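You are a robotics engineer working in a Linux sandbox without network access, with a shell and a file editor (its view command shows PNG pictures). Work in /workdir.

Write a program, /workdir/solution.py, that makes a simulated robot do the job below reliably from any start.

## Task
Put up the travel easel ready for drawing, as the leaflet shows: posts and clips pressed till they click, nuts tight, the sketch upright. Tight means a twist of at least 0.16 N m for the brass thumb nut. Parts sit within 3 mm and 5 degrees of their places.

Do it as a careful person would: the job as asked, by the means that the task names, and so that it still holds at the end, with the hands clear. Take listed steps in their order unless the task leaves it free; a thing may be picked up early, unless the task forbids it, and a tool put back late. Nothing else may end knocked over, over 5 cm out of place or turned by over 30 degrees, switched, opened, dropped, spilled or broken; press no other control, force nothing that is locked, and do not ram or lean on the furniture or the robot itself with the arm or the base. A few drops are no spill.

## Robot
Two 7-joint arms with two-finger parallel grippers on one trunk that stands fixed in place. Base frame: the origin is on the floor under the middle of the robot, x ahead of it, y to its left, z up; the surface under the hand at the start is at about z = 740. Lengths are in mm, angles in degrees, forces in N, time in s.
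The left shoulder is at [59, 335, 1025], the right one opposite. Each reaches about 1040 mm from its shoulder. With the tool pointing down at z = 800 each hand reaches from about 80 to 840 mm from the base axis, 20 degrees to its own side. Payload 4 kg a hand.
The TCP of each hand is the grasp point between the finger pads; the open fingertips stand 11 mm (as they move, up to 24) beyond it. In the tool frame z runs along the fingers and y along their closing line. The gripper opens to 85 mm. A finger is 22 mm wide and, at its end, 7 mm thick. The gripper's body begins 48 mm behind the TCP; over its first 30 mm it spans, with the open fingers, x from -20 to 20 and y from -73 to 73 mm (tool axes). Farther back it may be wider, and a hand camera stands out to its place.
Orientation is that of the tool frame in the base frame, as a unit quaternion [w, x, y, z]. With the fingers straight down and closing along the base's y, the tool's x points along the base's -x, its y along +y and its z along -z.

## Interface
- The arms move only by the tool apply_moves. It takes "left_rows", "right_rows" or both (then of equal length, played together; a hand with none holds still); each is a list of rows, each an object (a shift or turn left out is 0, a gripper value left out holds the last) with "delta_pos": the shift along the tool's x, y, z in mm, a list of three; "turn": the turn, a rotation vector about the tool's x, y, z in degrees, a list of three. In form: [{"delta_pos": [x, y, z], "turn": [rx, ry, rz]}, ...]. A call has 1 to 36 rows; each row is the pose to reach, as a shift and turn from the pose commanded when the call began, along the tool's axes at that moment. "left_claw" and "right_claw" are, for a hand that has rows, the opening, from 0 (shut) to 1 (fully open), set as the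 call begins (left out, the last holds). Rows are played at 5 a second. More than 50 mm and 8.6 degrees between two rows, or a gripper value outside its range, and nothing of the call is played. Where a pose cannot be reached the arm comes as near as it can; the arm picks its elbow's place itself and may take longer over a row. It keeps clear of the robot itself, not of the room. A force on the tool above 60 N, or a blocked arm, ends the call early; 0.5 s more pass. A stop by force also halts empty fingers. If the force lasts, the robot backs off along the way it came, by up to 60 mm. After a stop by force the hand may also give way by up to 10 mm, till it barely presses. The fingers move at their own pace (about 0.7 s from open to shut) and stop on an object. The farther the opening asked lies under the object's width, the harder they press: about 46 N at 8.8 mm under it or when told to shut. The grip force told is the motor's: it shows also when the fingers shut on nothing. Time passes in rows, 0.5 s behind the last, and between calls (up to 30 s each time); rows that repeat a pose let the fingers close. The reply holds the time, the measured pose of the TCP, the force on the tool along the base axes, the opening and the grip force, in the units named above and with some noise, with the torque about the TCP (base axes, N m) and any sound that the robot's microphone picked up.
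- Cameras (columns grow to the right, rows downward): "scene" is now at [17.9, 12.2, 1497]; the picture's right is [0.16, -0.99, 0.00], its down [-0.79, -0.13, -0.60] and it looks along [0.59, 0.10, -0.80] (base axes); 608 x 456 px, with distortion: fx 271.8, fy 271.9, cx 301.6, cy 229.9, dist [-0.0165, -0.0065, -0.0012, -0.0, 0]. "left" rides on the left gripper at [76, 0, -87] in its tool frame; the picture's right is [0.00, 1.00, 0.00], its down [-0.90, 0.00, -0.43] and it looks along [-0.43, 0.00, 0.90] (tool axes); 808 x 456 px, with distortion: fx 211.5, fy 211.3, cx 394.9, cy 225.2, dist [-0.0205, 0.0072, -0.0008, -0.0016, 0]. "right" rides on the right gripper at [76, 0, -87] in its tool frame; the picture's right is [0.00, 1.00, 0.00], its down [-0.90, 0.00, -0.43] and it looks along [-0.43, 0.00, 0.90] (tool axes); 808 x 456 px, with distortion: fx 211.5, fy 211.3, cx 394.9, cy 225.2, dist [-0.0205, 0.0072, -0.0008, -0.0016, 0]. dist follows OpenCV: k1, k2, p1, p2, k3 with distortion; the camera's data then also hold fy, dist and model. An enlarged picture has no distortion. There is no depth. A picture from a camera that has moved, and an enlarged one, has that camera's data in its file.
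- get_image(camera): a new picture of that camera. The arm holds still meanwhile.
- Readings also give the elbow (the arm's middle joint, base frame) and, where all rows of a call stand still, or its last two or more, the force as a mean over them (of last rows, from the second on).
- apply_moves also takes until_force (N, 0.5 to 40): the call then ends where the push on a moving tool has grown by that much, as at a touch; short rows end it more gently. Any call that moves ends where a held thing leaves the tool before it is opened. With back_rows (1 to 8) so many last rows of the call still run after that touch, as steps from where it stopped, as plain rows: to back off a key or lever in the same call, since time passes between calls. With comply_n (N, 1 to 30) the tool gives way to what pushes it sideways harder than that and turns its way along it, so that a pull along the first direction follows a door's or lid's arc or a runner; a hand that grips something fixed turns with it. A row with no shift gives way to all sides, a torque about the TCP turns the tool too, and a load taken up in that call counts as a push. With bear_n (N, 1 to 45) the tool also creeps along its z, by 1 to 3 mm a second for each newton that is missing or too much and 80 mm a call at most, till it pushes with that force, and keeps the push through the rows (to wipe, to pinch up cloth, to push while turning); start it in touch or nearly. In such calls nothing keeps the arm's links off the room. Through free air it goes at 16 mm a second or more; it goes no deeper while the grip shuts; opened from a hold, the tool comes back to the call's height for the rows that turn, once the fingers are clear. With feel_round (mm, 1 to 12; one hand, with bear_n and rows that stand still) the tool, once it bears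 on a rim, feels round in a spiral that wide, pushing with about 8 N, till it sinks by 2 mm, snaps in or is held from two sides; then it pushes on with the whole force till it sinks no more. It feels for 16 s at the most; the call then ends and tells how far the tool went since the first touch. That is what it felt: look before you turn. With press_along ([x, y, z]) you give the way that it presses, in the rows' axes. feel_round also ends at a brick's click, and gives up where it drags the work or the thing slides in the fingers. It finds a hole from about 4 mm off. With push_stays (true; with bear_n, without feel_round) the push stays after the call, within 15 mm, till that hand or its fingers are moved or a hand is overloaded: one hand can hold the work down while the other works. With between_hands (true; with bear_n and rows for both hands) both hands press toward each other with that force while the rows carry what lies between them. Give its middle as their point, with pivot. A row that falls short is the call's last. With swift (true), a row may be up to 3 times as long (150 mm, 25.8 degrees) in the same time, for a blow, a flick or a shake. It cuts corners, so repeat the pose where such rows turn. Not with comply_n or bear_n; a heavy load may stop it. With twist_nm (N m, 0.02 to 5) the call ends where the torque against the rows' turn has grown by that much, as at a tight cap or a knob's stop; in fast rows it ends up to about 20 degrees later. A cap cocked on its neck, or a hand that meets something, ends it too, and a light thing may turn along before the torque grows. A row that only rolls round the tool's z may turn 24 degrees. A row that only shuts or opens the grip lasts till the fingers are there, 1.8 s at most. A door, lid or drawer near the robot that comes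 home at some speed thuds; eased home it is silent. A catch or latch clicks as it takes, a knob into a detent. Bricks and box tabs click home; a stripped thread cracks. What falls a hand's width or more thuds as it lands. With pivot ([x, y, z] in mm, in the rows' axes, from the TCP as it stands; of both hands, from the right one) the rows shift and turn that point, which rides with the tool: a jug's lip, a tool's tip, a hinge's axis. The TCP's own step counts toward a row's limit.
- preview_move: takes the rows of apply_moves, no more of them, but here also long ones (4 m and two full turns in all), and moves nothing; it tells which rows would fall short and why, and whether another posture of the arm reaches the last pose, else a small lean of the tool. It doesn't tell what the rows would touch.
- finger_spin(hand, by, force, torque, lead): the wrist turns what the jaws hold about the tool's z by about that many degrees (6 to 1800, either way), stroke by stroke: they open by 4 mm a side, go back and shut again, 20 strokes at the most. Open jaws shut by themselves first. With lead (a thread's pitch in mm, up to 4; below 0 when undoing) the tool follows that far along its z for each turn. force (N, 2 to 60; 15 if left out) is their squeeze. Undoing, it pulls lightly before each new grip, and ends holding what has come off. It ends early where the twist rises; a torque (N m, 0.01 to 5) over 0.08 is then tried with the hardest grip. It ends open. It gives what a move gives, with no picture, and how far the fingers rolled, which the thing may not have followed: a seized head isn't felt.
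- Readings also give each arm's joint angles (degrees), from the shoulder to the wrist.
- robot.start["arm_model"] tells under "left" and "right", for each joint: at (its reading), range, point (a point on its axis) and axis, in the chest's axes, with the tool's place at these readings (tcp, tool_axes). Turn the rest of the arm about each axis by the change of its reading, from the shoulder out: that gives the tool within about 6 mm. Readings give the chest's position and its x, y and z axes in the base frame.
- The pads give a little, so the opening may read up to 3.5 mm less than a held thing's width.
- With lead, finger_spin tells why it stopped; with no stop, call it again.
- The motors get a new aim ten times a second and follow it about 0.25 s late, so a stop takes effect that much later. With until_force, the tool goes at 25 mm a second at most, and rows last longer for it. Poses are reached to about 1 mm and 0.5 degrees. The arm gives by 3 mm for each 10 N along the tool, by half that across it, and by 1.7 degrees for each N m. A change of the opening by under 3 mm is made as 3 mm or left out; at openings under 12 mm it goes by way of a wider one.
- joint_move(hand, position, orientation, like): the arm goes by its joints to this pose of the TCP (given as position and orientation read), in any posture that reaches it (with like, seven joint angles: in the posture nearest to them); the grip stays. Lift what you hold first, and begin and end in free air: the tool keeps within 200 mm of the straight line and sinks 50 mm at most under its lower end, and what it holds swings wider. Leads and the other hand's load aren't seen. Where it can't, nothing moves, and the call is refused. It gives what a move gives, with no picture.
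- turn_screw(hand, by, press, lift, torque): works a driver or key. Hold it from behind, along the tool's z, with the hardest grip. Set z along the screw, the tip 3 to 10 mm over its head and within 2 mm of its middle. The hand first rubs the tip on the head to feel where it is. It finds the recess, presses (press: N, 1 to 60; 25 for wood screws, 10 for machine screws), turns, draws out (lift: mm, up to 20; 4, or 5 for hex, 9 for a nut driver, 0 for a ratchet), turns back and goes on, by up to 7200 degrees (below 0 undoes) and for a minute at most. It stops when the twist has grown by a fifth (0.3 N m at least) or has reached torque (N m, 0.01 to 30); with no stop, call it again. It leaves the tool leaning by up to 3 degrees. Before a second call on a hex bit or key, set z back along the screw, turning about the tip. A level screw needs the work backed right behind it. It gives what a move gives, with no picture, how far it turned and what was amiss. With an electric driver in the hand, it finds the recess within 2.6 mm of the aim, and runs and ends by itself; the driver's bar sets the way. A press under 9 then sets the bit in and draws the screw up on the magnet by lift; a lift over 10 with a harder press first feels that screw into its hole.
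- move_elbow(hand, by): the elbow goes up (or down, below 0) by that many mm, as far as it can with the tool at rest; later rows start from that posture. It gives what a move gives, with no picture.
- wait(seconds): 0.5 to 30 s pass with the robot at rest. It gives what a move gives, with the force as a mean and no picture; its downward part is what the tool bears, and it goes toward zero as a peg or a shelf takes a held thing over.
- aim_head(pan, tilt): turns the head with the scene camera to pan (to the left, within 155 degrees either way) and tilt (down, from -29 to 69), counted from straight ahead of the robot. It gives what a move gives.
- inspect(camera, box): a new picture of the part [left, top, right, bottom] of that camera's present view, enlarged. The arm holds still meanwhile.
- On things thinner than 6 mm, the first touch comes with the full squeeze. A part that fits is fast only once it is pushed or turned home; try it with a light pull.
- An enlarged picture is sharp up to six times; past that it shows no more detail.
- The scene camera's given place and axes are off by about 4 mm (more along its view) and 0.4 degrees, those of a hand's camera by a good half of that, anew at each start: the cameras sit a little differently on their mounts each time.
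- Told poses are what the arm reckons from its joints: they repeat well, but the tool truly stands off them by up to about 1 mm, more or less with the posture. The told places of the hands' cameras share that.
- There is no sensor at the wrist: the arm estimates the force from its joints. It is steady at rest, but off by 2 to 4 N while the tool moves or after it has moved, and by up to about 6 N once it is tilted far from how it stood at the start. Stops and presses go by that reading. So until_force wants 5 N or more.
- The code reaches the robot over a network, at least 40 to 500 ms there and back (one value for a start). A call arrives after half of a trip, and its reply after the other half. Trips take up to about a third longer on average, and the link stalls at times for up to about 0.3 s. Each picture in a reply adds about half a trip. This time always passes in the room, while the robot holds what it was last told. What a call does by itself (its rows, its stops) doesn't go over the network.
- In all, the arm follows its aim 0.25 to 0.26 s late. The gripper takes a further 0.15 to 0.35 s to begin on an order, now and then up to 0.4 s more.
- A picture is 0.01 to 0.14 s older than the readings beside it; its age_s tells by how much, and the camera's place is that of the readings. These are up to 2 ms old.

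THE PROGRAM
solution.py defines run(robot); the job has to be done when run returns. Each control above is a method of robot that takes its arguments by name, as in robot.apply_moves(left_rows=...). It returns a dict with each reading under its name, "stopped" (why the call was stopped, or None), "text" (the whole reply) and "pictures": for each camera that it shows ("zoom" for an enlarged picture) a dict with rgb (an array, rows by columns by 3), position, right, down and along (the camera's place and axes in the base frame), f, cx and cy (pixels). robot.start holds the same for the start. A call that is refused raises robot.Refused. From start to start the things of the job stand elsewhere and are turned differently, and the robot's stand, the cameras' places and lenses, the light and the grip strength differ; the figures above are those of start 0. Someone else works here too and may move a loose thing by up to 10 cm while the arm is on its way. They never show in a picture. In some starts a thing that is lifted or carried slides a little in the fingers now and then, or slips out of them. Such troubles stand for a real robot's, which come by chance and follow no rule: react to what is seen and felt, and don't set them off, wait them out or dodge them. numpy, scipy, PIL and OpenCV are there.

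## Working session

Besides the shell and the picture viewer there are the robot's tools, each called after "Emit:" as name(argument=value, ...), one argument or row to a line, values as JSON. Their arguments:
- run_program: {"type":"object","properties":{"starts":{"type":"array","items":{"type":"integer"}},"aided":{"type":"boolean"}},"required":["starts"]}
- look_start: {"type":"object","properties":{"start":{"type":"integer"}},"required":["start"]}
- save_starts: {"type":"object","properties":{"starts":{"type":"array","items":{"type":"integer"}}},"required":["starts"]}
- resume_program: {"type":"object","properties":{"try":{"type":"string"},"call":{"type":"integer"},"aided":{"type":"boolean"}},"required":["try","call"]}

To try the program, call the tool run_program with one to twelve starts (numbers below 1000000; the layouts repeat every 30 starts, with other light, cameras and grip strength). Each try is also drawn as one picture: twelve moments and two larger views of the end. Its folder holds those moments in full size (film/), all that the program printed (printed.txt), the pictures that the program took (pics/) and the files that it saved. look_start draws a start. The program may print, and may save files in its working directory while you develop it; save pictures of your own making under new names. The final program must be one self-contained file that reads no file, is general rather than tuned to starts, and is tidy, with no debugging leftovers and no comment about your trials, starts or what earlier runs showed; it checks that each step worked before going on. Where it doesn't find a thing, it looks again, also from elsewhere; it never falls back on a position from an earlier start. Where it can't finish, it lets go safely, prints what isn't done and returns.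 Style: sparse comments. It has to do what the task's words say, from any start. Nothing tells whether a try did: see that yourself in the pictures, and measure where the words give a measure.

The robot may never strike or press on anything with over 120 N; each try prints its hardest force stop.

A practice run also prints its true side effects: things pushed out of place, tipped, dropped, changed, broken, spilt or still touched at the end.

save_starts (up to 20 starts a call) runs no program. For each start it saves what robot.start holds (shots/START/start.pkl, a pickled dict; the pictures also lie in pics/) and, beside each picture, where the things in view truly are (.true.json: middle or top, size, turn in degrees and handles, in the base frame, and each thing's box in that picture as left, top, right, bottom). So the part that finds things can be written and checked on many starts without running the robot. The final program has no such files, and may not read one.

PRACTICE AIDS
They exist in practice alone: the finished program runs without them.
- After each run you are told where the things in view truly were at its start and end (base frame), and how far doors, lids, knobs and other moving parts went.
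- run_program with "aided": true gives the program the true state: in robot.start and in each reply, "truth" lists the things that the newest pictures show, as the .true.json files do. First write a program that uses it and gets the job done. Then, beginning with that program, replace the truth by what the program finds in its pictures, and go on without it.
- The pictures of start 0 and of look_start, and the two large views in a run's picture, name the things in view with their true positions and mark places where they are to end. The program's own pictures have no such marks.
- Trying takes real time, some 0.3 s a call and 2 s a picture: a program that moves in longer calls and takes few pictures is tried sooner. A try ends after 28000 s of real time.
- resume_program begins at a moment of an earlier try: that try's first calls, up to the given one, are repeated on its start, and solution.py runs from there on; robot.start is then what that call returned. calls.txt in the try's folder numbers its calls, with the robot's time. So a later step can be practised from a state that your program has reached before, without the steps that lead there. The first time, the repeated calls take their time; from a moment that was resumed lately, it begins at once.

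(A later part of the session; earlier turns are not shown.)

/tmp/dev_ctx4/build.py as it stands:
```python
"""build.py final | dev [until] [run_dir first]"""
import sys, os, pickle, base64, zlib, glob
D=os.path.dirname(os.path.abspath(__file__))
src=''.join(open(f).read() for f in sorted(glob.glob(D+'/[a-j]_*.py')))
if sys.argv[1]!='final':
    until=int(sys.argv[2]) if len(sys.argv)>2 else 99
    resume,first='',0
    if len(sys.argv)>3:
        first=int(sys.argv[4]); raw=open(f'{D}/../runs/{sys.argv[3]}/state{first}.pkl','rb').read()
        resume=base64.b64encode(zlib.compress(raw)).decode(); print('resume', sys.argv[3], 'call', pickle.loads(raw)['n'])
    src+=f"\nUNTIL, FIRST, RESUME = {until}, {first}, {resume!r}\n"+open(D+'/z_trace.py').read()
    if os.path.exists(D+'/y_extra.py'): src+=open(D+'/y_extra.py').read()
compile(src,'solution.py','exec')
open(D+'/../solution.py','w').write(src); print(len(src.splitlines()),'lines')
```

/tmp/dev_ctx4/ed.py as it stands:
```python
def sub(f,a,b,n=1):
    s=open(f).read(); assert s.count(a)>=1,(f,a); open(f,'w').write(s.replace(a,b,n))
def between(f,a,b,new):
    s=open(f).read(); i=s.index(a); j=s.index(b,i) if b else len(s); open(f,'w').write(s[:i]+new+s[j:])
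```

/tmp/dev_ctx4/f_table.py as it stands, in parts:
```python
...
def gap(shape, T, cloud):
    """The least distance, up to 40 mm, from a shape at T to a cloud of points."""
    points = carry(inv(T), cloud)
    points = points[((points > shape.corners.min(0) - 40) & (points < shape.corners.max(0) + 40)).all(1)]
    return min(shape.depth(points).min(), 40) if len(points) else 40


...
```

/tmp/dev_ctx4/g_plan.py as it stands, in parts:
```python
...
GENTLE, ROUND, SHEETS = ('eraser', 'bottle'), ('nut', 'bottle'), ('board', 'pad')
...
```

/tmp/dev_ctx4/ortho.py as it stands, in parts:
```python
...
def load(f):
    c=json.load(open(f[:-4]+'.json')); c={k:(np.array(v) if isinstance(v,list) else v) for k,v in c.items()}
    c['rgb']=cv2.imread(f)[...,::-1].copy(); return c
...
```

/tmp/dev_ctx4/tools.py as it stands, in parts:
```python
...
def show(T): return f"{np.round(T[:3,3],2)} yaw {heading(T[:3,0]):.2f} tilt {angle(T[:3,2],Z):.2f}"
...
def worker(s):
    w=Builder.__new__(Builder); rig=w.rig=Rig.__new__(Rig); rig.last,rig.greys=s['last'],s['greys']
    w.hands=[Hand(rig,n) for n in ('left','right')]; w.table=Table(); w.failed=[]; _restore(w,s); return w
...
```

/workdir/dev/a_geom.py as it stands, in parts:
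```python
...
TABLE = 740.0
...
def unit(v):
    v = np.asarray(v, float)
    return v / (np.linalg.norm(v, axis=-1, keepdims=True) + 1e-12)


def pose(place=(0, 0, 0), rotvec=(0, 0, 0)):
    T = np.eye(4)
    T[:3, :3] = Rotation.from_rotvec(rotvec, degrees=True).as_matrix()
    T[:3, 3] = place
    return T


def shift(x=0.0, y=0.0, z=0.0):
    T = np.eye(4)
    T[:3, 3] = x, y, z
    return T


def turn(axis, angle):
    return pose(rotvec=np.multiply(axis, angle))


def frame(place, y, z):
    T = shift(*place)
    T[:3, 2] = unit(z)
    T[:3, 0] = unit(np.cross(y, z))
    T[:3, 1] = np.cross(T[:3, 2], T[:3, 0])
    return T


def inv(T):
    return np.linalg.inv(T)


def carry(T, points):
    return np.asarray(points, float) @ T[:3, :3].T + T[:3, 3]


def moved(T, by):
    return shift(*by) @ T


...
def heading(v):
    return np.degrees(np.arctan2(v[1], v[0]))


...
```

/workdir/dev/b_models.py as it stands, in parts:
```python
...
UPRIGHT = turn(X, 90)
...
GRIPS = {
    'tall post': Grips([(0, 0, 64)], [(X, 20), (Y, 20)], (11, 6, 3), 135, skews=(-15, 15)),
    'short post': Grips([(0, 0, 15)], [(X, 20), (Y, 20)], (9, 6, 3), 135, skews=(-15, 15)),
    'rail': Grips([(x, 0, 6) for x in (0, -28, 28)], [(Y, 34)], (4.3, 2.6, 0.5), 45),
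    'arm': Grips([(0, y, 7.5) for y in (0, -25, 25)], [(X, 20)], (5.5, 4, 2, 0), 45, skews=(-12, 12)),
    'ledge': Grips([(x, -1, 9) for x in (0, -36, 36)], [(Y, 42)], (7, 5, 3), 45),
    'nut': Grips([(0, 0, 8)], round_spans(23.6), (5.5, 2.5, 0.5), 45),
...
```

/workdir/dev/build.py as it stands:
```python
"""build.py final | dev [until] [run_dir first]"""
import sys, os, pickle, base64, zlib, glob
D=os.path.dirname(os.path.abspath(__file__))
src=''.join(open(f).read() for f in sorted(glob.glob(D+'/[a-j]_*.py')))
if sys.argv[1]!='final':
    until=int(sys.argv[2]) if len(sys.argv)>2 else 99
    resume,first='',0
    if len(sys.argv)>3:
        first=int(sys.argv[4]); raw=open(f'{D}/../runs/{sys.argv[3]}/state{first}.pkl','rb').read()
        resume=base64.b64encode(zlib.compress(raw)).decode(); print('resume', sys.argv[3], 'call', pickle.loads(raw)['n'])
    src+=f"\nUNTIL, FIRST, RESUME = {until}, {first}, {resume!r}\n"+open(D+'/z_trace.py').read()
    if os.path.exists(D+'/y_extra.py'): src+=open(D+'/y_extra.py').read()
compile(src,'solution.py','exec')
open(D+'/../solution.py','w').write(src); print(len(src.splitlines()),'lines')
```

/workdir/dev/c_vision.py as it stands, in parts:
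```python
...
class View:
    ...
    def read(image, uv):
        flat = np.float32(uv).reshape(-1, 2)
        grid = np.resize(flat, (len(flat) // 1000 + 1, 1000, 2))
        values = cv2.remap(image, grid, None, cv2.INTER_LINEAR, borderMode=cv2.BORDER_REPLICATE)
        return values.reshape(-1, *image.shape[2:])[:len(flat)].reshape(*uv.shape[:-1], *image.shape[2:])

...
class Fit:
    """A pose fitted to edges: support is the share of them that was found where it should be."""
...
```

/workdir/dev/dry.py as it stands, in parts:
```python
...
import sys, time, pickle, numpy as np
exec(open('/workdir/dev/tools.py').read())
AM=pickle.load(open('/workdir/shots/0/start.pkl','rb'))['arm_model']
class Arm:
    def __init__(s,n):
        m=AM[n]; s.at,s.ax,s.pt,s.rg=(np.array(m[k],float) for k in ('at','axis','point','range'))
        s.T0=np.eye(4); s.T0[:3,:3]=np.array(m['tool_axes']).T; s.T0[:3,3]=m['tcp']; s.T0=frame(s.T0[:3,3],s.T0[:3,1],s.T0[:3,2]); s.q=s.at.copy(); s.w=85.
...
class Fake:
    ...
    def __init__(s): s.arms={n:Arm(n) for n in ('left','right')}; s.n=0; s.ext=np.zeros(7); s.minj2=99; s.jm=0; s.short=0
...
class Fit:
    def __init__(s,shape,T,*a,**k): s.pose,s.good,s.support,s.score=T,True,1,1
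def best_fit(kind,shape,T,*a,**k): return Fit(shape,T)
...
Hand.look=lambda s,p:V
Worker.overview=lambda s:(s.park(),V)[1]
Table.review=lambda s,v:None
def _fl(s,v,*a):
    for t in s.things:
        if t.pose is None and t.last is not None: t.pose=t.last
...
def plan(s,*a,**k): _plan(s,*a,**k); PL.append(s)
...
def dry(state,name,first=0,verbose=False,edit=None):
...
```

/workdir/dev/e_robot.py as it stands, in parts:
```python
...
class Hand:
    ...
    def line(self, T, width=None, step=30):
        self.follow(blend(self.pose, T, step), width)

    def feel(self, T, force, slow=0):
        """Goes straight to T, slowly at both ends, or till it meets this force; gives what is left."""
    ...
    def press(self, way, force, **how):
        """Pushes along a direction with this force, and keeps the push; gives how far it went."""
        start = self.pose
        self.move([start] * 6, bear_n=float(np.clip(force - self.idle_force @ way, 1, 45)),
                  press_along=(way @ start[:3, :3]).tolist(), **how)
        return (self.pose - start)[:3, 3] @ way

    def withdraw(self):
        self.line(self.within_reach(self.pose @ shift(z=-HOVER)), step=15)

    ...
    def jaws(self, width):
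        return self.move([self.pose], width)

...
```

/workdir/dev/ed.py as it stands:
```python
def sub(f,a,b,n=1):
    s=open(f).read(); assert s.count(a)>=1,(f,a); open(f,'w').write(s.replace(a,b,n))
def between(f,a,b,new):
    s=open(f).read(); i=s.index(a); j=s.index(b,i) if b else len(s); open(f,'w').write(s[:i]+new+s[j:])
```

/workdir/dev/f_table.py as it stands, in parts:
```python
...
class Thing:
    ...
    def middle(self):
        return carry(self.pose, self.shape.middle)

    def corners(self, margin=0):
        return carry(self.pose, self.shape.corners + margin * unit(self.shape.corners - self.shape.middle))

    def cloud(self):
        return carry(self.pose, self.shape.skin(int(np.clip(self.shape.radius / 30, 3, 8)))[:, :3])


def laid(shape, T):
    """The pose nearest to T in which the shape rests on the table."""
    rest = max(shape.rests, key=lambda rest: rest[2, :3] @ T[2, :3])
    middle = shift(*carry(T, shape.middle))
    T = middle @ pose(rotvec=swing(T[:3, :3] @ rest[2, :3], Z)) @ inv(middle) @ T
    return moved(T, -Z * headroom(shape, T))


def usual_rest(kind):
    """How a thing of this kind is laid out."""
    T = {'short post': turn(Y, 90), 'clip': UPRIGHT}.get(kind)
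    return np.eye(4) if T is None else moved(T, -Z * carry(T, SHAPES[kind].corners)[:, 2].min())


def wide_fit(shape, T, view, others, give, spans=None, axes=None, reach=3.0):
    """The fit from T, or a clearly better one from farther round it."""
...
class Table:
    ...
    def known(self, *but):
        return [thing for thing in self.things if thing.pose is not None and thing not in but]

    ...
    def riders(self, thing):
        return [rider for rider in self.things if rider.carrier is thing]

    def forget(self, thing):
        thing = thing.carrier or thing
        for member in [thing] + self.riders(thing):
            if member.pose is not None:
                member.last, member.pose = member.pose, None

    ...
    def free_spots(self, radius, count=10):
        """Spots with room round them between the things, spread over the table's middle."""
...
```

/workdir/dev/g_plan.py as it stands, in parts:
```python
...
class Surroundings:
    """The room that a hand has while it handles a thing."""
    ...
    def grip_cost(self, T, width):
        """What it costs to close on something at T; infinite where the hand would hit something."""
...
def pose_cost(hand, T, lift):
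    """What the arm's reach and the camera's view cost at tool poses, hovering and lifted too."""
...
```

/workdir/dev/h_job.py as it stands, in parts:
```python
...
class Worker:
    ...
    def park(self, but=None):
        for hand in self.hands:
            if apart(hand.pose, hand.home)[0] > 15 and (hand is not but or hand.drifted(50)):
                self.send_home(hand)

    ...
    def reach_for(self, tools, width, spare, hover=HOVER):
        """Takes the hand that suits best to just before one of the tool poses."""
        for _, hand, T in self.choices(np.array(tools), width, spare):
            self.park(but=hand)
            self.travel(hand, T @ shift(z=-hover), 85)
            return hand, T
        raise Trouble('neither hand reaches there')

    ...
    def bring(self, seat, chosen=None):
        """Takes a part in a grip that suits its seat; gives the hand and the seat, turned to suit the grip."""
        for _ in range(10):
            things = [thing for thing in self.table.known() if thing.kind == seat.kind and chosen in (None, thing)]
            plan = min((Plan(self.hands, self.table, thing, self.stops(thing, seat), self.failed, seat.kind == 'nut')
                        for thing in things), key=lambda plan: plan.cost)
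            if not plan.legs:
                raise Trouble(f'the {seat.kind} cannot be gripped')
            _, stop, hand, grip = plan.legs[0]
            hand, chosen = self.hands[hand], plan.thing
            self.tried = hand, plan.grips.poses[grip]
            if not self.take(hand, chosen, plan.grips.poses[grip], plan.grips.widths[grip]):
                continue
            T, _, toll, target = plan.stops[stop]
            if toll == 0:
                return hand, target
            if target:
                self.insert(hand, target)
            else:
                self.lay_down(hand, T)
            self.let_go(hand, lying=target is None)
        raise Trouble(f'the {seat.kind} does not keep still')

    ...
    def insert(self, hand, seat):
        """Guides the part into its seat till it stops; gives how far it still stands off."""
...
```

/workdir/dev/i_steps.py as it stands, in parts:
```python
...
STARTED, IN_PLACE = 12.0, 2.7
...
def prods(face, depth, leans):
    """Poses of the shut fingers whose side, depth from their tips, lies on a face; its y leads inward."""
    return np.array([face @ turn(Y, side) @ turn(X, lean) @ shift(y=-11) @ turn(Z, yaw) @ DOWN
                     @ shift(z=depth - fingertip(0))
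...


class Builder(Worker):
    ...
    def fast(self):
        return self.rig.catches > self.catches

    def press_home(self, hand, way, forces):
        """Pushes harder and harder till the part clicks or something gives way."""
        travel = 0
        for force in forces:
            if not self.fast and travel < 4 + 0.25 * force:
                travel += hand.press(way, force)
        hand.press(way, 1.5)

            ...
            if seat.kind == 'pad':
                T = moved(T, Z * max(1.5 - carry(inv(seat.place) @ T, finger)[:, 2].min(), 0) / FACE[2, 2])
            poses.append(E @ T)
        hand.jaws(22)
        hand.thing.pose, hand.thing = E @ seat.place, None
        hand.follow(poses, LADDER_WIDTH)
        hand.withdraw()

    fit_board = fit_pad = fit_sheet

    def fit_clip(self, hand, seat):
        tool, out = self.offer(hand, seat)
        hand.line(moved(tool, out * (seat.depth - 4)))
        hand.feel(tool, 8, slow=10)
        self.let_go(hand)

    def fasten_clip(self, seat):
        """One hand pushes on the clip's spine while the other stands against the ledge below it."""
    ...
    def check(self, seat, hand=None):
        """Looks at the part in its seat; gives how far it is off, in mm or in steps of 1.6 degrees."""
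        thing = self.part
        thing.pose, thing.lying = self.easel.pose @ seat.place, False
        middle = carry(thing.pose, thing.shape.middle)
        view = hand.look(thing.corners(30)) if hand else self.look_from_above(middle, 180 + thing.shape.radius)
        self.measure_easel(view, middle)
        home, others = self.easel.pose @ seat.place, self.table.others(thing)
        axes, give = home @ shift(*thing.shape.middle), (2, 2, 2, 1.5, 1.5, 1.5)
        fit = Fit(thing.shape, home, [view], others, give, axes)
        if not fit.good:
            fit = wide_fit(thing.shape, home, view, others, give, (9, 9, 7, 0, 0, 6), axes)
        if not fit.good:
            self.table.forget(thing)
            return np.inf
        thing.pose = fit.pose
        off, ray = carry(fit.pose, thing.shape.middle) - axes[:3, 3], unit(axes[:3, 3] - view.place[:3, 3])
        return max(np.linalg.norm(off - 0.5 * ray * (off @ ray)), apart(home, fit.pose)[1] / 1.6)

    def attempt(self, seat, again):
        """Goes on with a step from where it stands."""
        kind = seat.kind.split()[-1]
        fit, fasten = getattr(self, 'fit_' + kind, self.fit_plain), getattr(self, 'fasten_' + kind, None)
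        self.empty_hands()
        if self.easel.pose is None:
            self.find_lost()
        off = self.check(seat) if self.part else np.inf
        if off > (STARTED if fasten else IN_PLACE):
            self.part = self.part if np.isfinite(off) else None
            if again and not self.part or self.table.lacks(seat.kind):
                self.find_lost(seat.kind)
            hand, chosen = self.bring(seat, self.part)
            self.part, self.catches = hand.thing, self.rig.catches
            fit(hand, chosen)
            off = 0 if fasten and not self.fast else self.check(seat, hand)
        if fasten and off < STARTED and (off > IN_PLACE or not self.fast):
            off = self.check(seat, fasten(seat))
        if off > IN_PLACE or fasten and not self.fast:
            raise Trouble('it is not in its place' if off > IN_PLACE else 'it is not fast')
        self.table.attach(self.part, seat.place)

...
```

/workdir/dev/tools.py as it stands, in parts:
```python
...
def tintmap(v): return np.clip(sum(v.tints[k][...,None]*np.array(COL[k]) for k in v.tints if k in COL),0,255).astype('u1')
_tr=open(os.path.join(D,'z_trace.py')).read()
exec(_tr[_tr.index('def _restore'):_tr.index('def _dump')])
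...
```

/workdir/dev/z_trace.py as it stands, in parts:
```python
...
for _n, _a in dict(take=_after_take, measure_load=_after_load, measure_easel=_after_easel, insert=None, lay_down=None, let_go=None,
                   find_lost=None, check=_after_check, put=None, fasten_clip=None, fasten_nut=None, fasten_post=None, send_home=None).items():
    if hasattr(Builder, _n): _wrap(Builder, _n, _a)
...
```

```bash
cd /workdir/dev && cp -r /workdir/dev /tmp/dev_ctx5 && cat > /tmp/e1.py <<'E'
import sys; sys.path.insert(0,'/workdir/dev')
from ed import *
f='i_steps.py'
sub(f,'''        return self.rig.catches > self.catches
''','''        return self.part.kind in SHEETS or self.rig.catches > self.catches
''')
between(f,'''        travel = 0
        for force in forces:''','''        hand.press(way, 1.5)''','''        for force in forces:
            if self.fast or hand.press(way, force) > 9 and force > forces[0]:
                break
''')
sub(f,'''    fit_board = fit_pad = fit_sheet
''','''    def fasten_sheet(self, seat):
        """Nudges the sheet into its place with the shut fingers."""
        home, shape = self.easel.pose @ seat.place, self.part.shape
        off = carry(inv(home), self.part.middle) - shape.middle
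        right, top, thick = shape.corners.max(0)
        way, x, y = (X * np.sign(off[0]), right, 0.4 * top) if abs(off[0]) > off[1] else (Y, 0, top)
        edge = home @ shift(x * way[0], y, thick - 2 + max(off[2], 0)) @ turn(Z, heading(way) + 90)
        back = home[:3, :3] @ way * (off @ way + 6)
        hand, T = self.reach_for(prods(moved(edge, back), 5, (0,))[:6], 0, 0.5)
        hand.line(T @ shift(z=-25), 0)
        hand.feel(T, 8)
        hand.feel(moved(hand.pose, -back), 9)
        hand.line(moved(hand.pose, unit(back) * 4))
        hand.withdraw()
        hand.jaws(85)
        return hand

    fit_board = fit_pad = fit_sheet
    fasten_board = fasten_pad = fasten_sheet
''')
sub(f,'''        fit = Fit(thing.shape, home, [view], others, give, axes)
        if not fit.good:
            fit = wide_fit(thing.shape, home, view, others, give, (9, 9, 7, 0, 0, 6), axes)
''','''        fit = Fit(thing.shape, home, [view], others, give, axes)
        if not fit.good or fit.support < 0.85 and thing.kind in SHEETS:
            fit = wide_fit(thing.shape, home, view, others, give, (9, 9, 7, 0, 0, 6), axes)
''')
sub(f,'''        if fasten and off < STARTED and (off > IN_PLACE or not self.fast):
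''','''        leeway = 1.8 if seat.kind in SHEETS and not again else IN_PLACE
        if fasten and off < STARTED and (off > leeway or not self.fast):
''')
sub('h_job.py','''            if not plan.legs:
                raise Trouble''','''            if not plan.legs:
                self.table.forget(plan.thing)
                raise Trouble''')
sub('z_trace.py',"fasten_post=None,","fasten_post=None, fasten_pad=None, fasten_board=None, survey=None,")
E
python3 /tmp/e1.py && grep -n "check\|off " ../runs/021_start*/log.txt | grep "check the" | sed 's/.*021_//; s/log.txt:[0-9]*: *check//' | awk '{print}' | column -c 200
```

```text
bash: column: command not found
```

```bash
cd /workdir/dev && for r in 021_start9 021_start11 021_start24; do echo $r; grep "  check the" ../runs/$r/log.txt | sed 's/ *check the //; s/\[.*\]//' | tr '\n' ';'; echo; done; grep -n "def \|class " i_steps.py | head -0; python3 - <<'E'
import re
s=open('dry.py').read()
s=s.replace("def __init__(s,shape,T,*a,**k): s.pose,s.good,s.support,s.score=T,True,1,1","def __init__(s,shape,T,*a,**k): s.pose,s.good,s.support,s.score=T,True,1,1")
s=s.replace("Worker.overview=lambda s:(s.park(),V)[1]\nTable.review=lambda s,v:None\n","Worker.survey=lambda s:(s.park(),_fl(s.table,V))\n")
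open('dry.py','w').write(s)
E
python3 dry.py 021_start9 021_start24
```

```text
021_start9
left tall post off 0.7  0.99 1.0;right tall post off 0.2  0.94 0.99;left short post off 0.3  0.98 0.99;right short post off 0.2  0.9 0.98;rail off 0.8  1.0 0.99;left arm off 0.6  1.0 0.94;right arm off 0.8  1.0 0.94;ledge off 1.3  0.99 0.99;left nut off 0.7  0.93 0.58;right nut off 0.9  0.92 0.48;board off 0.5  0.8 1.0;pad off 0.9  0.98 0.84;left clip off 1.8  0.98 0.96;right clip off 1.2  0.95 0.9;right clip off 1.2  0.92 0.9;right clip off 0.6  0.96 0.91;eraser off 0.4  0.98 0.89;bottle off 0.7  0.94 0.66;pencil off 1.3  0.9 0.81;
021_start11
left tall post off 0.2  1.0 0.98;right tall post off 0.4  0.95 0.98;left short post off 0.4  0.97 0.99;right short post off 0.4  0.92 0.99;rail off 0.4  1.0 0.99;left arm off 0.7  0.95 0.94;right arm off 0.3  1.0 0.94;ledge off 1.3  0.96 1.0;left nut off 1.0  0.96 0.96;right nut off 0.9  0.95 0.57;board off 0.7  0.78 1.0;pad off 0.9  1.0 0.81;left clip off 1.5  0.96 0.93;right clip off 0.5  0.98 0.97;eraser off 0.3  0.98 0.58;bottle off inf  0.98 0.17;bottle off 0.5  0.88 0.59;pencil off 0.6  0.91 0.75;
021_start24
left tall post off 0.5  0.95 0.99;right tall post off 0.5  0.95 0.98;left short post off 0.4  0.92 1.0;right short post off 0.4  0.88 1.0;rail off 0.2  1.0 0.91;left arm off 0.7  1.0 0.94;right arm off 0.2  1.0 0.9;ledge off 1.2  0.99 0.58;left nut off 1.1  0.91 0.91;right nut off 1.2  0.99 0.93;board off 0.7  0.89 0.87;pad off 4.3  0.5 0.81;pad off 1.4  0.64 0.73;left clip off 1.0  0.96 0.92;right clip off 0.9  0.92 0.91;eraser off 0.5  1.0 0.47;bottle off 0.6  0.92 0.57;pencil off 2.4  0.66 0.56;
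the rail: the rail cannot be gripped
the rail: the rail cannot be gripped
the rail: the rail cannot be gripped
the rail: the rail cannot be gripped
the rail: the rail cannot be gripped
the rail: the rail cannot be gripped
the rail: the rail cannot be gripped
the rail: the rail cannot be gripped
021_start9 1 0 3 7' infX | j [ 67  90  75 120  47  80 107] minJ2 17 jm 1 short 0 7s 
021_start24 0 0 6 10'' 1 0 0 2 1 2 2 0 1 6' 0 0 0 | j [ 81  80  49 132  66 105 115] minJ2 11 jm 4 short 0 19s 
```

```bash
cd /workdir/dev && cat > /tmp/q2.py <<'E'
import sys; sys.path.insert(0,'/workdir/dev')
from tools import *
for run,k in (('021_start9',0),('021_start9',4),('021_start30',4),('021_start30','_end')):
    s=pickle.load(open(f'/workdir/runs/{run}/state{k}.pkl','rb')); w=worker(s)
    th=[t for t in w.table.known() if t.kind=='rail'][0]
    print(run,k,show(th.pose))
    for o in w.table.known(th):
        g=gap(th.shape,th.pose,o.cloud())
        if g<40: print('   near',o.kind,round(g,1),show(o.pose))
    ar=Surroundings(w.table,th); G=GRIPS['rail']
    c=np.array([ar.grip_cost(th.pose@T,34) for T in G.poses]); pc=np.array([pose_cost(h,th.pose@G.poses,Z*35) for h in w.hands]).min(0)
    print('   finite room',np.isfinite(c).sum(),'reach',np.isfinite(pc).sum(),'both',np.isfinite(c+pc).sum(),len(c))
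E
python3 /tmp/q2.py
```

```text
021_start9 0 [523.42 175.41 740.  ] yaw 0.40 tilt 0.00
   near base 21.1 [558.35  -4.06 739.99] yaw -79.63 tilt 0.01
   near ledge 15.6 [607.6  232.03 740.  ] yaw 0.98 tilt 0.00
   finite room 0 reach 90 both 0 126
021_start9 4 [523.42 175.41 740.  ] yaw 0.40 tilt 0.00
   near base 19.3 [556.79  -2.42 740.21] yaw -79.52 tilt 0.03
   near ledge 15.6 [607.6  232.03 740.  ] yaw 0.98 tilt 0.00
   finite room 0 reach 90 both 0 126
021_start30 4 [565.36 316.67 740.  ] yaw -0.34 tilt 0.00
   near base 9.0 [606.26 153.33 739.72] yaw -96.60 tilt 0.04
   near pencil 27.5 [436.88 187.04 755.7 ] yaw -83.57 tilt 0.00
   near ledge 18.1 [560.8 381.9 740. ] yaw 2.97 tilt 0.00
   finite room 0 reach 63 both 0 126
021_start30 _end [565.36 316.67 740.  ] yaw -0.34 tilt 0.00
   near base 9.0 [606.26 153.33 739.72] yaw -96.60 tilt 0.04
   near pencil 27.5 [436.88 187.04 755.7 ] yaw -83.57 tilt 0.00
   near ledge 18.1 [560.8 381.9 740. ] yaw 2.97 tilt 0.00
   finite room 0 reach 63 both 0 126
```

```bash
cd /workdir/dev && grep -A12 "=== step 4" ../runs/021_start9/log.txt | cut -c1-200; diff /tmp/dev_ctx4/g_plan.py g_plan.py | head -40; grep -n "rail" ../runs/021_start9/printed.txt
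```

```text
=== step 4 the rail call 109 real 213
> put the rail
   plan rail at [523. 175. 740.] cost inf 0.3s []
> find_lost 
> send_home right
   #110 preview_move {'right_rows': 17}
   #111 apply_moves {'right_rows': 18, 'right_claw': 1.0} t206 p[400.0,-568.7,1031.2] F[0.0,-1.0,-1.0] w84.8 g0.0 j[-10,17,34,92,-10,74,36]
   #112 joint_move {'hand': 'right', 'position': [400.0, -570.0, 1030.0], 'orientation': [-0.0, 1.0, -0.08, -0.0], 'like': [-35, 20, 0, 88, 0, 72, 26]} t208 p[400.3,-570.3,1029.8] F[-0.2,-2.2,-0.6] w8
   #113 aim_head {'pan': 4, 'tilt': 53}
   plan rail at [517. 182. 740.] cost 3.2 0.3s [(0, 2, 'R', 0, 2.7, 0.6)]
> take right rail  
   #120 preview_move {'right_rows': 25}
   #121 apply_moves {'right_rows': 21, 'right_claw': 1.0} t224 p[472.9,57.1,870.6] F[0.3,-2.0,0.0] w84.8 g0.1 j[24,49,-38,74,31,66,84]
27d26
< GENTLE, ROUND, SHEETS = ('eraser', 'bottle'), ('nut', 'bottle'), ('board', 'pad')
95a95
>         self.costs[np.ix_([seat is not None for *_, seat in self.stops], range(len(hands)), self.grips.skews > 0)] = np.inf
139,141c139,143
< def ways(hand, goal, around, shapes):
<     """Paths to a goal that keep the shapes (each with its pose in the hand) clear, the lowest first."""
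<     start = hand.pose
---
> def ways(hand, goal, around, width, floor):
>     """Paths to a goal that keep the hand and its load clear and above a floor, the lowest first."""
>     start, shapes = hand.pose, [(gripper(round(width)), np.eye(4))]
>     if hand.thing:
>         shapes.append((hand.thing.shape, hand.held))
146,147c148,149
<             across = [hand.within_reach(T) for T in blend(up, over, 40, laps=laps)]
<             rolls = np.unwrap(hand.posture(np.array([start] + across))[2], period=360)
---
>             across = [hand.within_reach(T, 14) for T in blend(up, over, 40, laps=laps)[:-1]] + [over]
>             rolls = np.unwrap(hand.posture(np.array([start] + across))[3], period=360)
152c154,155
<         if all(around.room(shape, T @ held) > 18 for T in checks for shape, held in shapes):
---
>         if all(headroom(shape, T @ held) > floor and around.room(shape, T @ held) > 18
>                for T in checks for shape, held in shapes):
1:the rail: the rail cannot be gripped
```

```bash
cd /workdir/dev && cat > /tmp/q3.py <<'E'
import sys; sys.path.insert(0,'/workdir/dev')
from tools import *
NAMES={'base':'easel base','rail':'cross rail','arm':'easel arm','ledge':'ledge','board':'board','pad':'pad','pencil':'pencil','eraser':'eraser','bottle':'bottle','short post':'short','tall post':'tall','nut':'nut'}
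for run,l in (('021_start30',0),('021_start9',9),('021_start24',24)):
    d=json.load(open(sorted(glob.glob(f'/workdir/shots/{l}/pics/*scene*.true.json'))[0])); L=[v for v in d.values() if isinstance(v,list)][0]
    w=worker(pickle.load(open(f'/workdir/runs/{run}/state0.pkl','rb')))
    print(run)
    for t in w.table.known():
        if t.kind in NAMES:
            c=min((x for x in L if NAMES[t.kind] in x['name']),key=lambda x:np.linalg.norm(x['centre']-t.middle))
            ax=2 if t.kind=='short post' else 0
            if t.kind in ('nut','bottle'): continue
            print('  ',t.kind,(t.middle-c['centre']).round(),round((heading(t.pose[:3,ax])-c['yaw'])%360),end=';')
        else: print('  ',t.kind,t.middle.round(),end=';')
    print()
E
python3 /tmp/q3.py
```

```text
021_start30
   base [0. 0. 0.] 0;   leaflet [838. 188. 871.];   rack [522. 503. 754.];   board [ 8. -1.  1.] 0;   pad [ 8. -2.  0.] 360;   holder [ 581. -208.  750.];   tall post [-2.  8. -0.] 5;   tall post [-2.  8. -0.] 1;   cradle [442. 194. 749.];   pencil [-2.  2. -0.] 0;   ledge [3. 0. 1.] 359;   rail [-1. -2. -0.] 359;   arm [ 4.  5. -0.] 0;   arm [ 1.  5. -0.] 358;   eraser [-3. 13. -0.] 271;   short post [ 1.  9. -0.] 150;   short post [ 2.  4. -0.] 154;   clip [ 724. -111.  753.];   clip [ 786. -198.  753.];
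021_start9
   base [ 1. -0. -0.] 0;   leaflet [ 815. -135.  871.];   rack [474. 372. 754.];   board [-3. -0.  0.] 0;   pad [-0. -3. -0.] 0;   holder [ 529. -364.  750.];   tall post [-1.  3. -0.] 2;   tall post [-3. -3. -0.] 1;   cradle [364. -11. 749.];   pencil [ 1. -0. -0.] 5;   ledge [-2. -4.  0.] 360;   rail [3. 0. 0.] 0;   arm [ 1.  4. -0.] 0;   arm [-1.  4. -0.] 0;   eraser [ 0. 10. -0.] 89;   short post [-3. 11. -0.] 156;   short post [-1.  2. -0.] 155;   clip [ 355. -370.  753.];   clip [ 680. -428.  753.];
021_start24
   base [-1. -0. -0.] 360;   leaflet [723.  11. 871.];   rack [506. 406. 754.];   board [1. 4. 0.] 0;   pad [ 1.  4. -0.] 0;   holder [ 453. -338.  750.];   tall post [-3.  6. -0.] 0;   tall post [-2.  6. -0.] 0;   cradle [266.  46. 748.];   pencil [-0.  4. -0.] 359;   ledge [ 1. -1.  0.] 0;   rail [ 1. -2. -0.] 0;   arm [-1.  0. -0.] 360;   arm [-2.  0. -0.] 360;   eraser [-3.  7. -0.] 89;   short post [-1.  4. -0.] 154;   short post [-1. -0. -0.] 159;   clip [ 276. -410.  753.];   clip [ 289. -352.  753.];
```

```bash
cd /workdir/dev && cat > truth.py <<'E'
from tools import *
NAMES={'base':'easel base','rail':'cross rail','arm':'easel arm','ledge':'ledge','board':'board','pad':'pad','pencil':'pencil','eraser':'eraser','bottle':'bottle','short post':'short','tall post':'tall','nut':'nut'}
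def truth_state(l):
    s=pickle.load(open('/workdir/runs/021_start9/state0.pkl','rb')); w=worker(s)
    d=json.load(open(sorted(glob.glob(f'/workdir/shots/{l}/pics/*scene*.true.json'))[0])); L=[v for v in d.values() if isinstance(v,list)][0]
    by={}
    for t in w.table.things:
        t.pose=None; by.setdefault(t.kind,[]).append(t)
        if t.kind in NAMES:
            c=next(x for x in L if NAMES[t.kind] in x['name']); L.remove(c)
            R=turn(Z,c['yaw']+{'eraser':90,'short post':155}.get(t.kind,0))
            R=R@{'short post':turn(Y,90),'board':UPRIGHT,'pad':UPRIGHT}.get(t.kind,np.eye(4))
            t.pose=shift(*c['centre'])@R@shift(*-t.shape.middle)
            if t.lying: t.pose=laid(t.shape,t.pose)
    for k in ('rack','cradle'):
        r=w.table.riders(by[k][0])[0]; T=r.pose@inv(r.slot); by[k][0].pose=frame(np.r_[T[:2,3],TABLE],T[:3,1],Z)
    a,b=(t.pose[:3,3] for t in by['tall post']); by['holder'][0].pose=pose(np.r_[((a+b)/2)[:2],TABLE],Z*heading(b-a))
    w.table.seen_spots=[t.middle[:2] for t in w.table.known()]
    for t,p in zip(by['clip'],w.table.free_spots(20)[3:]): t.pose=shift(*p)@usual_rest('clip')
    by['leaflet'][0].pose=pose((w.easel.pose[0,3]+180,w.easel.pose[1,3],TABLE),Z*-90)
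    s['things']=[(x.kind,x.pose,*o[2:]) for x,o in zip(w.table.things,s['things'])]; s['spots']=w.table.seen_spots
    return s
if __name__=='__main__':
    for l in range(30):
        w=worker(truth_state(l)); out=[]
        for th in w.table.known():
            if th.kind in GRIPS:
                ar=Surroundings(w.table,th); G=GRIPS[th.kind]
                pc=np.array([pose_cost(h,th.pose@G.poses,Z*35) for h in w.hands]).min(0)+G.costs/2
                best=np.inf
                for k in np.argsort(pc):
                    if pc[k]>=best: break
                    best=min(best,pc[k]+ar.grip_cost(th.pose@G.poses[k],G.widths[k]))
                if best>2.5: out.append(f'{th.kind} {best:.1f}')
        print(l,out,flush=True)
E
python3 truth.py > /tmp/before.txt; python3 - <<'E'
import sys; sys.path.insert(0,'/workdir/dev')
from ed import *
f='b_models.py'
sub(f,"for x in (0, -28, 28)]","for x in (0, -28, 28, -56, 56, -84, 84)]")
sub(f,"for y in (0, -25, 25)]","for y in (0, -25, 25, 50)]")
sub(f,"for x in (0, -36, 36)]","for x in (0, -36, 36, -72, 72)]")
E
python3 truth.py > /tmp/after.txt; paste /tmp/before.txt /tmp/after.txt
```

```text
0 []	0 []
1 []	1 []
2 ['ledge inf']	2 ['ledge 5.4']
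3 ['arm 3.4']	3 ['arm 3.4']
4 []	4 []
5 ['arm 3.5']	5 ['arm 3.5']
6 []	6 []
7 ['short post 2.5']	7 ['short post 2.5']
8 []	8 []
9 ['rail 3.0']	9 []
10 ['rail 3.0', 'arm 2.7']	10 ['rail 2.7', 'arm 2.7']
11 ['short post inf', 'clip 5.8']	11 ['short post inf', 'clip 5.8']
12 []	12 []
13 ['arm 3.1']	13 ['arm 2.9']
14 ['ledge 2.9']	14 []
15 []	15 []
16 []	16 []
17 []	17 []
18 ['arm 6.0']	18 ['arm 6.0']
19 ['ledge inf']	19 ['ledge 3.1']
20 []	20 []
21 ['arm 3.0', 'short post 3.5']	21 ['arm 2.9', 'short post 3.5']
22 ['arm 2.5']	22 ['arm 2.5']
23 ['ledge 2.6']	23 []
24 ['short post 4.0']	24 ['short post 4.0']
25 ['ledge 3.2', 'eraser inf']	25 ['eraser inf']
26 []	26 []
27 []	27 []
28 []	28 []
29 []	29 []
```

```bash
cd /workdir/dev && cat > /tmp/q4.py <<'E'
import sys; sys.path.insert(0,'/workdir/dev')
from truth import *
for l,kind in ((11,'short post'),(25,'eraser'),(18,'arm'),(2,'ledge')):
    w=worker(truth_state(l))
    for th in [t for t in w.table.known() if t.kind==kind]:
        print(l,kind,th.middle.round(),show(th.pose),[(o.kind,round(g,1)) for o in w.table.known(th) if (g:=gap(th.shape,th.pose,o.cloud()))<40])
        ar=Surroundings(w.table,th); G=GRIPS[kind]
        c=np.array([ar.grip_cost(th.pose@T,wd) for T,wd in zip(G.poses,G.widths)]); pc=np.array([pose_cost(h,th.pose@G.poses,Z*35) for h in w.hands]).min(0)
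        print('   finite room',np.isfinite(c).sum(),'reach',np.isfinite(pc).sum(),'both',np.isfinite(c+pc).sum(),len(c))
E
python3 /tmp/q4.py; cat > dry30.py <<'E'
import sys
sys.path.insert(0,'/workdir/dev')
from truth import truth_state
L=[int(a) for a in sys.argv[1:]]; sys.argv=sys.argv[:1]
exec(open('/workdir/dev/dry.py').read())
for l in L: dry(truth_state(l),l)
E
(python3 dry30.py $(seq 0 14) > /tmp/d1.txt 2>&1 & python3 dry30.py $(seq 15 29) > /tmp/d2.txt 2>&1; wait); cat /tmp/d1.txt /tmp/d2.txt | uniq -c | sed 's/^ *1 //'
```

```text
11 short post [ 823. -130.  750.] [ 821.95 -142.01  750.  ] yaw 85.00 tilt 90.00 [('short post', np.float64(20.0))]
   finite room 2 reach 24 both 0 684
11 short post [ 780. -182.  750.] [ 778.32 -193.94  750.  ] yaw 82.00 tilt 90.00 [('leaflet', np.float64(35.2)), ('short post', np.float64(23.5))]
   finite room 10 reach 58 both 10 684
25 eraser [664. -60. 753.] [664. -60. 740.] yaw -9.00 tilt 0.00 [('leaflet', np.float64(37.7))]
   finite room 3 reach 66 both 0 84
18 arm [ 540. -254.  762.] [ 537.02 -253.63  740.  ] yaw -97.00 tilt 0.00 [('base', np.float64(31.3)), ('arm', np.float64(15.0)), ('nut', np.float64(37.1))]
   finite room 152 reach 476 both 121 672
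18 arm [ 578. -302.  762.] [ 575. -302.  740.] yaw -90.00 tilt 0.00 [('holder', np.float64(17.0)), ('tall post', np.float64(29.0)), ('tall post', np.float64(26.0)), ('arm', np.float64(16.6))]
   finite room 2 reach 368 both 2 672
2 ledge [584. 240. 752.] [583.97 241.   740.  ] yaw 2.00 tilt 0.00 [('leaflet', np.float64(28.5)), ('rack', np.float64(23.4)), ('pad', np.float64(39.8)), ('rail', np.float64(21.3))]
   finite room 10 reach 126 both 4 210
0 1 0 5' 3 1 1 0 2 1 0 3 1 7' 7' 0 0 0 | j [ 96  88  73 125  60 106 131] minJ2 11 jm 6 short 0 26s 
      8 the right clip: the clip cannot be gripped
1 0 1 5' 7' 1 1 0 1 0 0 2 1 7' infX | j [ 89  91  82 124  54  99 143] minJ2 14 jm 3 short 0 39s 
      8 the right clip: the clip cannot be gripped
2 0 0 6' 4 1 0 5 7 0 0 2 0 7' infX | j [ 84  87  83 135  71 112 116] minJ2 13 jm 3 short 0 42s 
3 1 0 4 6' 2 0 5 1 0 1 2 0 5' 6' 0 2 0 | j [ 80  89  86 127  69  97 124] minJ2 13 jm 5 short 0 29s 
      8 the right clip: the clip cannot be gripped
4 0 0 9' 8' 1 0 0 2 2 2 2 0 3 infX | j [ 83  73  44 130 113 105 141] minJ2 12 jm 2 short 0 34s 
      8 the right clip: the clip cannot be gripped
5 0 0 6 8' 1 0 6 1 0 0 2 0 5 infX | j [ 82  73  80 130  62 115 149] minJ2 14 jm 2 short 0 37s 
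6 0 0 9' 8' 1 0 0 1 0 0 2 0 6' 2 0 0 0 | j [ 80  75  59 133 109 105 138] minJ2 11 jm 3 short 0 31s 
7 0 0 9' 12' 1 1 0 1 0 1 2 0 5' 3 0 0 0 | j [ 88  81  52 128  88 103 121] minJ2 12 jm 1 short 0 30s 
8 0 0 7' 8 2 0 1 1 2 0 2 0 3 5' 0 0 0 | j [ 82  71  87 132  68 110 136] minJ2 13 jm 3 short 0 28s 
      8 the right clip: the clip cannot be gripped
9 0 0 6' 7' 2 0 0 1 0 0 3 1 6' infX | j [ 78  80  52 123  61 105 130] minJ2 3 jm 1 short 0 38s 
      8 the right clip: the clip cannot be gripped
10 1 0 8' 7' 4 1 2 1 0 4' 3 1 7' infX | j [ 66  88  73 122  71 109 119] minJ2 8 jm 4 short 0 41s 
      8 the right short post: the short post cannot be gripped
11 1 0 10' infX | j [ 67  77  68 126 117  82 122] minJ2 14 jm 1 short 0 9s 
      8 the right clip: the clip cannot be gripped
12 1 0 8' 12' 1 1 0 1 0 0 2 0 5' infX | j [ 75  74  69 123  68  97 125] minJ2 14 jm 3 short 0 39s 
13 0 0 9' 8' 1 0 2 2 1 0 2 1 2 5' 1 0 0 | j [ 82  87  86 129  61 110 129] minJ2 7 jm 3 short 0 25s 
      8 the right clip: the clip cannot be gripped
14 0 0 8' 10' 1 0 1 3 0 0 2 0 4 infX | j [ 74  66  58 127  81 110 129] minJ2 14 jm 1 short 0 33s 
      8 the right clip: the clip cannot be gripped
15 0 0 9' 9' 1 1 5' 11' 1 1 2 0 4' infX | j [ 78  76  48 136 107 100 141] minJ2 11 jm 2 short 0 37s 
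      8 the right clip: the clip cannot be gripped
16 1 0 6' 7' 1 0 1 1 0 0 2 0 7' infX | j [101  84  94 127 175  95 148] minJ2 14 jm 5 short 1 40s 
17 1 0 6' 8' 1 1 0 5 1 0 2 0 6' 6' 0 0 0 | j [ 76  87  71 128  72 105 139] minJ2 14 jm 4 short 0 29s 
      8 the right clip: the clip cannot be gripped
18 0 0 6' 7' 1 0 9' 2 0 0 2 0 10' infX | j [ 75  84  67 116  66 105 138] minJ2 14 jm 2 short 0 43s 
19 0 0 10'' 8' 1 0 0 4 2 4' 2 0 5' 5' 0 2 0 | j [ 78  81 111 133  76 108 151] minJ2 12 jm 3 short 0 32s 
      8 the left clip: the clip cannot be gripped
20 1 0 5' 8' 1 0 1 1 0 0 2 0 infX | j [ 68  86  67 126  89  98 109] minJ2 14 jm 3 short 0 44s 
      8 the right clip: the clip cannot be gripped
21 0 0 8' 11' 1 0 3 1 0 0 2 0 5' infX | j [ 82  76  88 124  65  94 137] minJ2 13 jm 2 short 0 37s 
      8 the right clip: the clip cannot be gripped
22 0 0 7' 9' 1 0 2 3 3 2 2 0 5' infX | j [ 80  77 103 130  66 103 146] minJ2 13 jm 2 short 0 35s 
      8 the right clip: the clip cannot be gripped
23 0 0 8' 8' 2 0 0 8' 1 1 2 0 5' infX | j [ 75  76  58 128  99  98 135] minJ2 14 jm 2 short 0 40s 
24 0 0 10' 12' 1 0 0 2 1 2 2 0 4 10' 0 0 0 | j [ 96  80  83 135  66 101 137] minJ2 13 jm 3 short 0 29s 
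      8 the right clip: the clip cannot be gripped
25 0 0 8 11'' 1 0 0 8 2 2 2 0 4' infX | j [ 86  74 106 134  80 104 141] minJ2 10 jm 2 short 0 35s 
26 0 0 6' 8' 1 1 1 2 5' 2 2 0 6' 10' 4' 0 1 | j [ 82  94  79 121  65 102 128] minJ2 13 jm 4 short 0 33s 
27 0 0 5' 7' 2 0 0 4 1 3 2 0 2 5' 4' 0 0 | j [ 74  88  65 137 102 103 135] minJ2 8 jm 3 short 0 26s 
28 0 0 5' 7 2 1 0 2 5' 1 2 1 6' 7' 0 0 0 | j [ 83  86  61 131  53 110 124] minJ2 12 jm 5 short 0 24s 
29 0 0 7' 8' 1 0 0 1 0 1 2 0 5' 9' 0 0 0 | j [ 82  83  64 128  77 107 137] minJ2 13 jm 1 short 0 16s 
```

```bash
cd /workdir/dev && python3 build.py dev
```

```text
1967 lines
```

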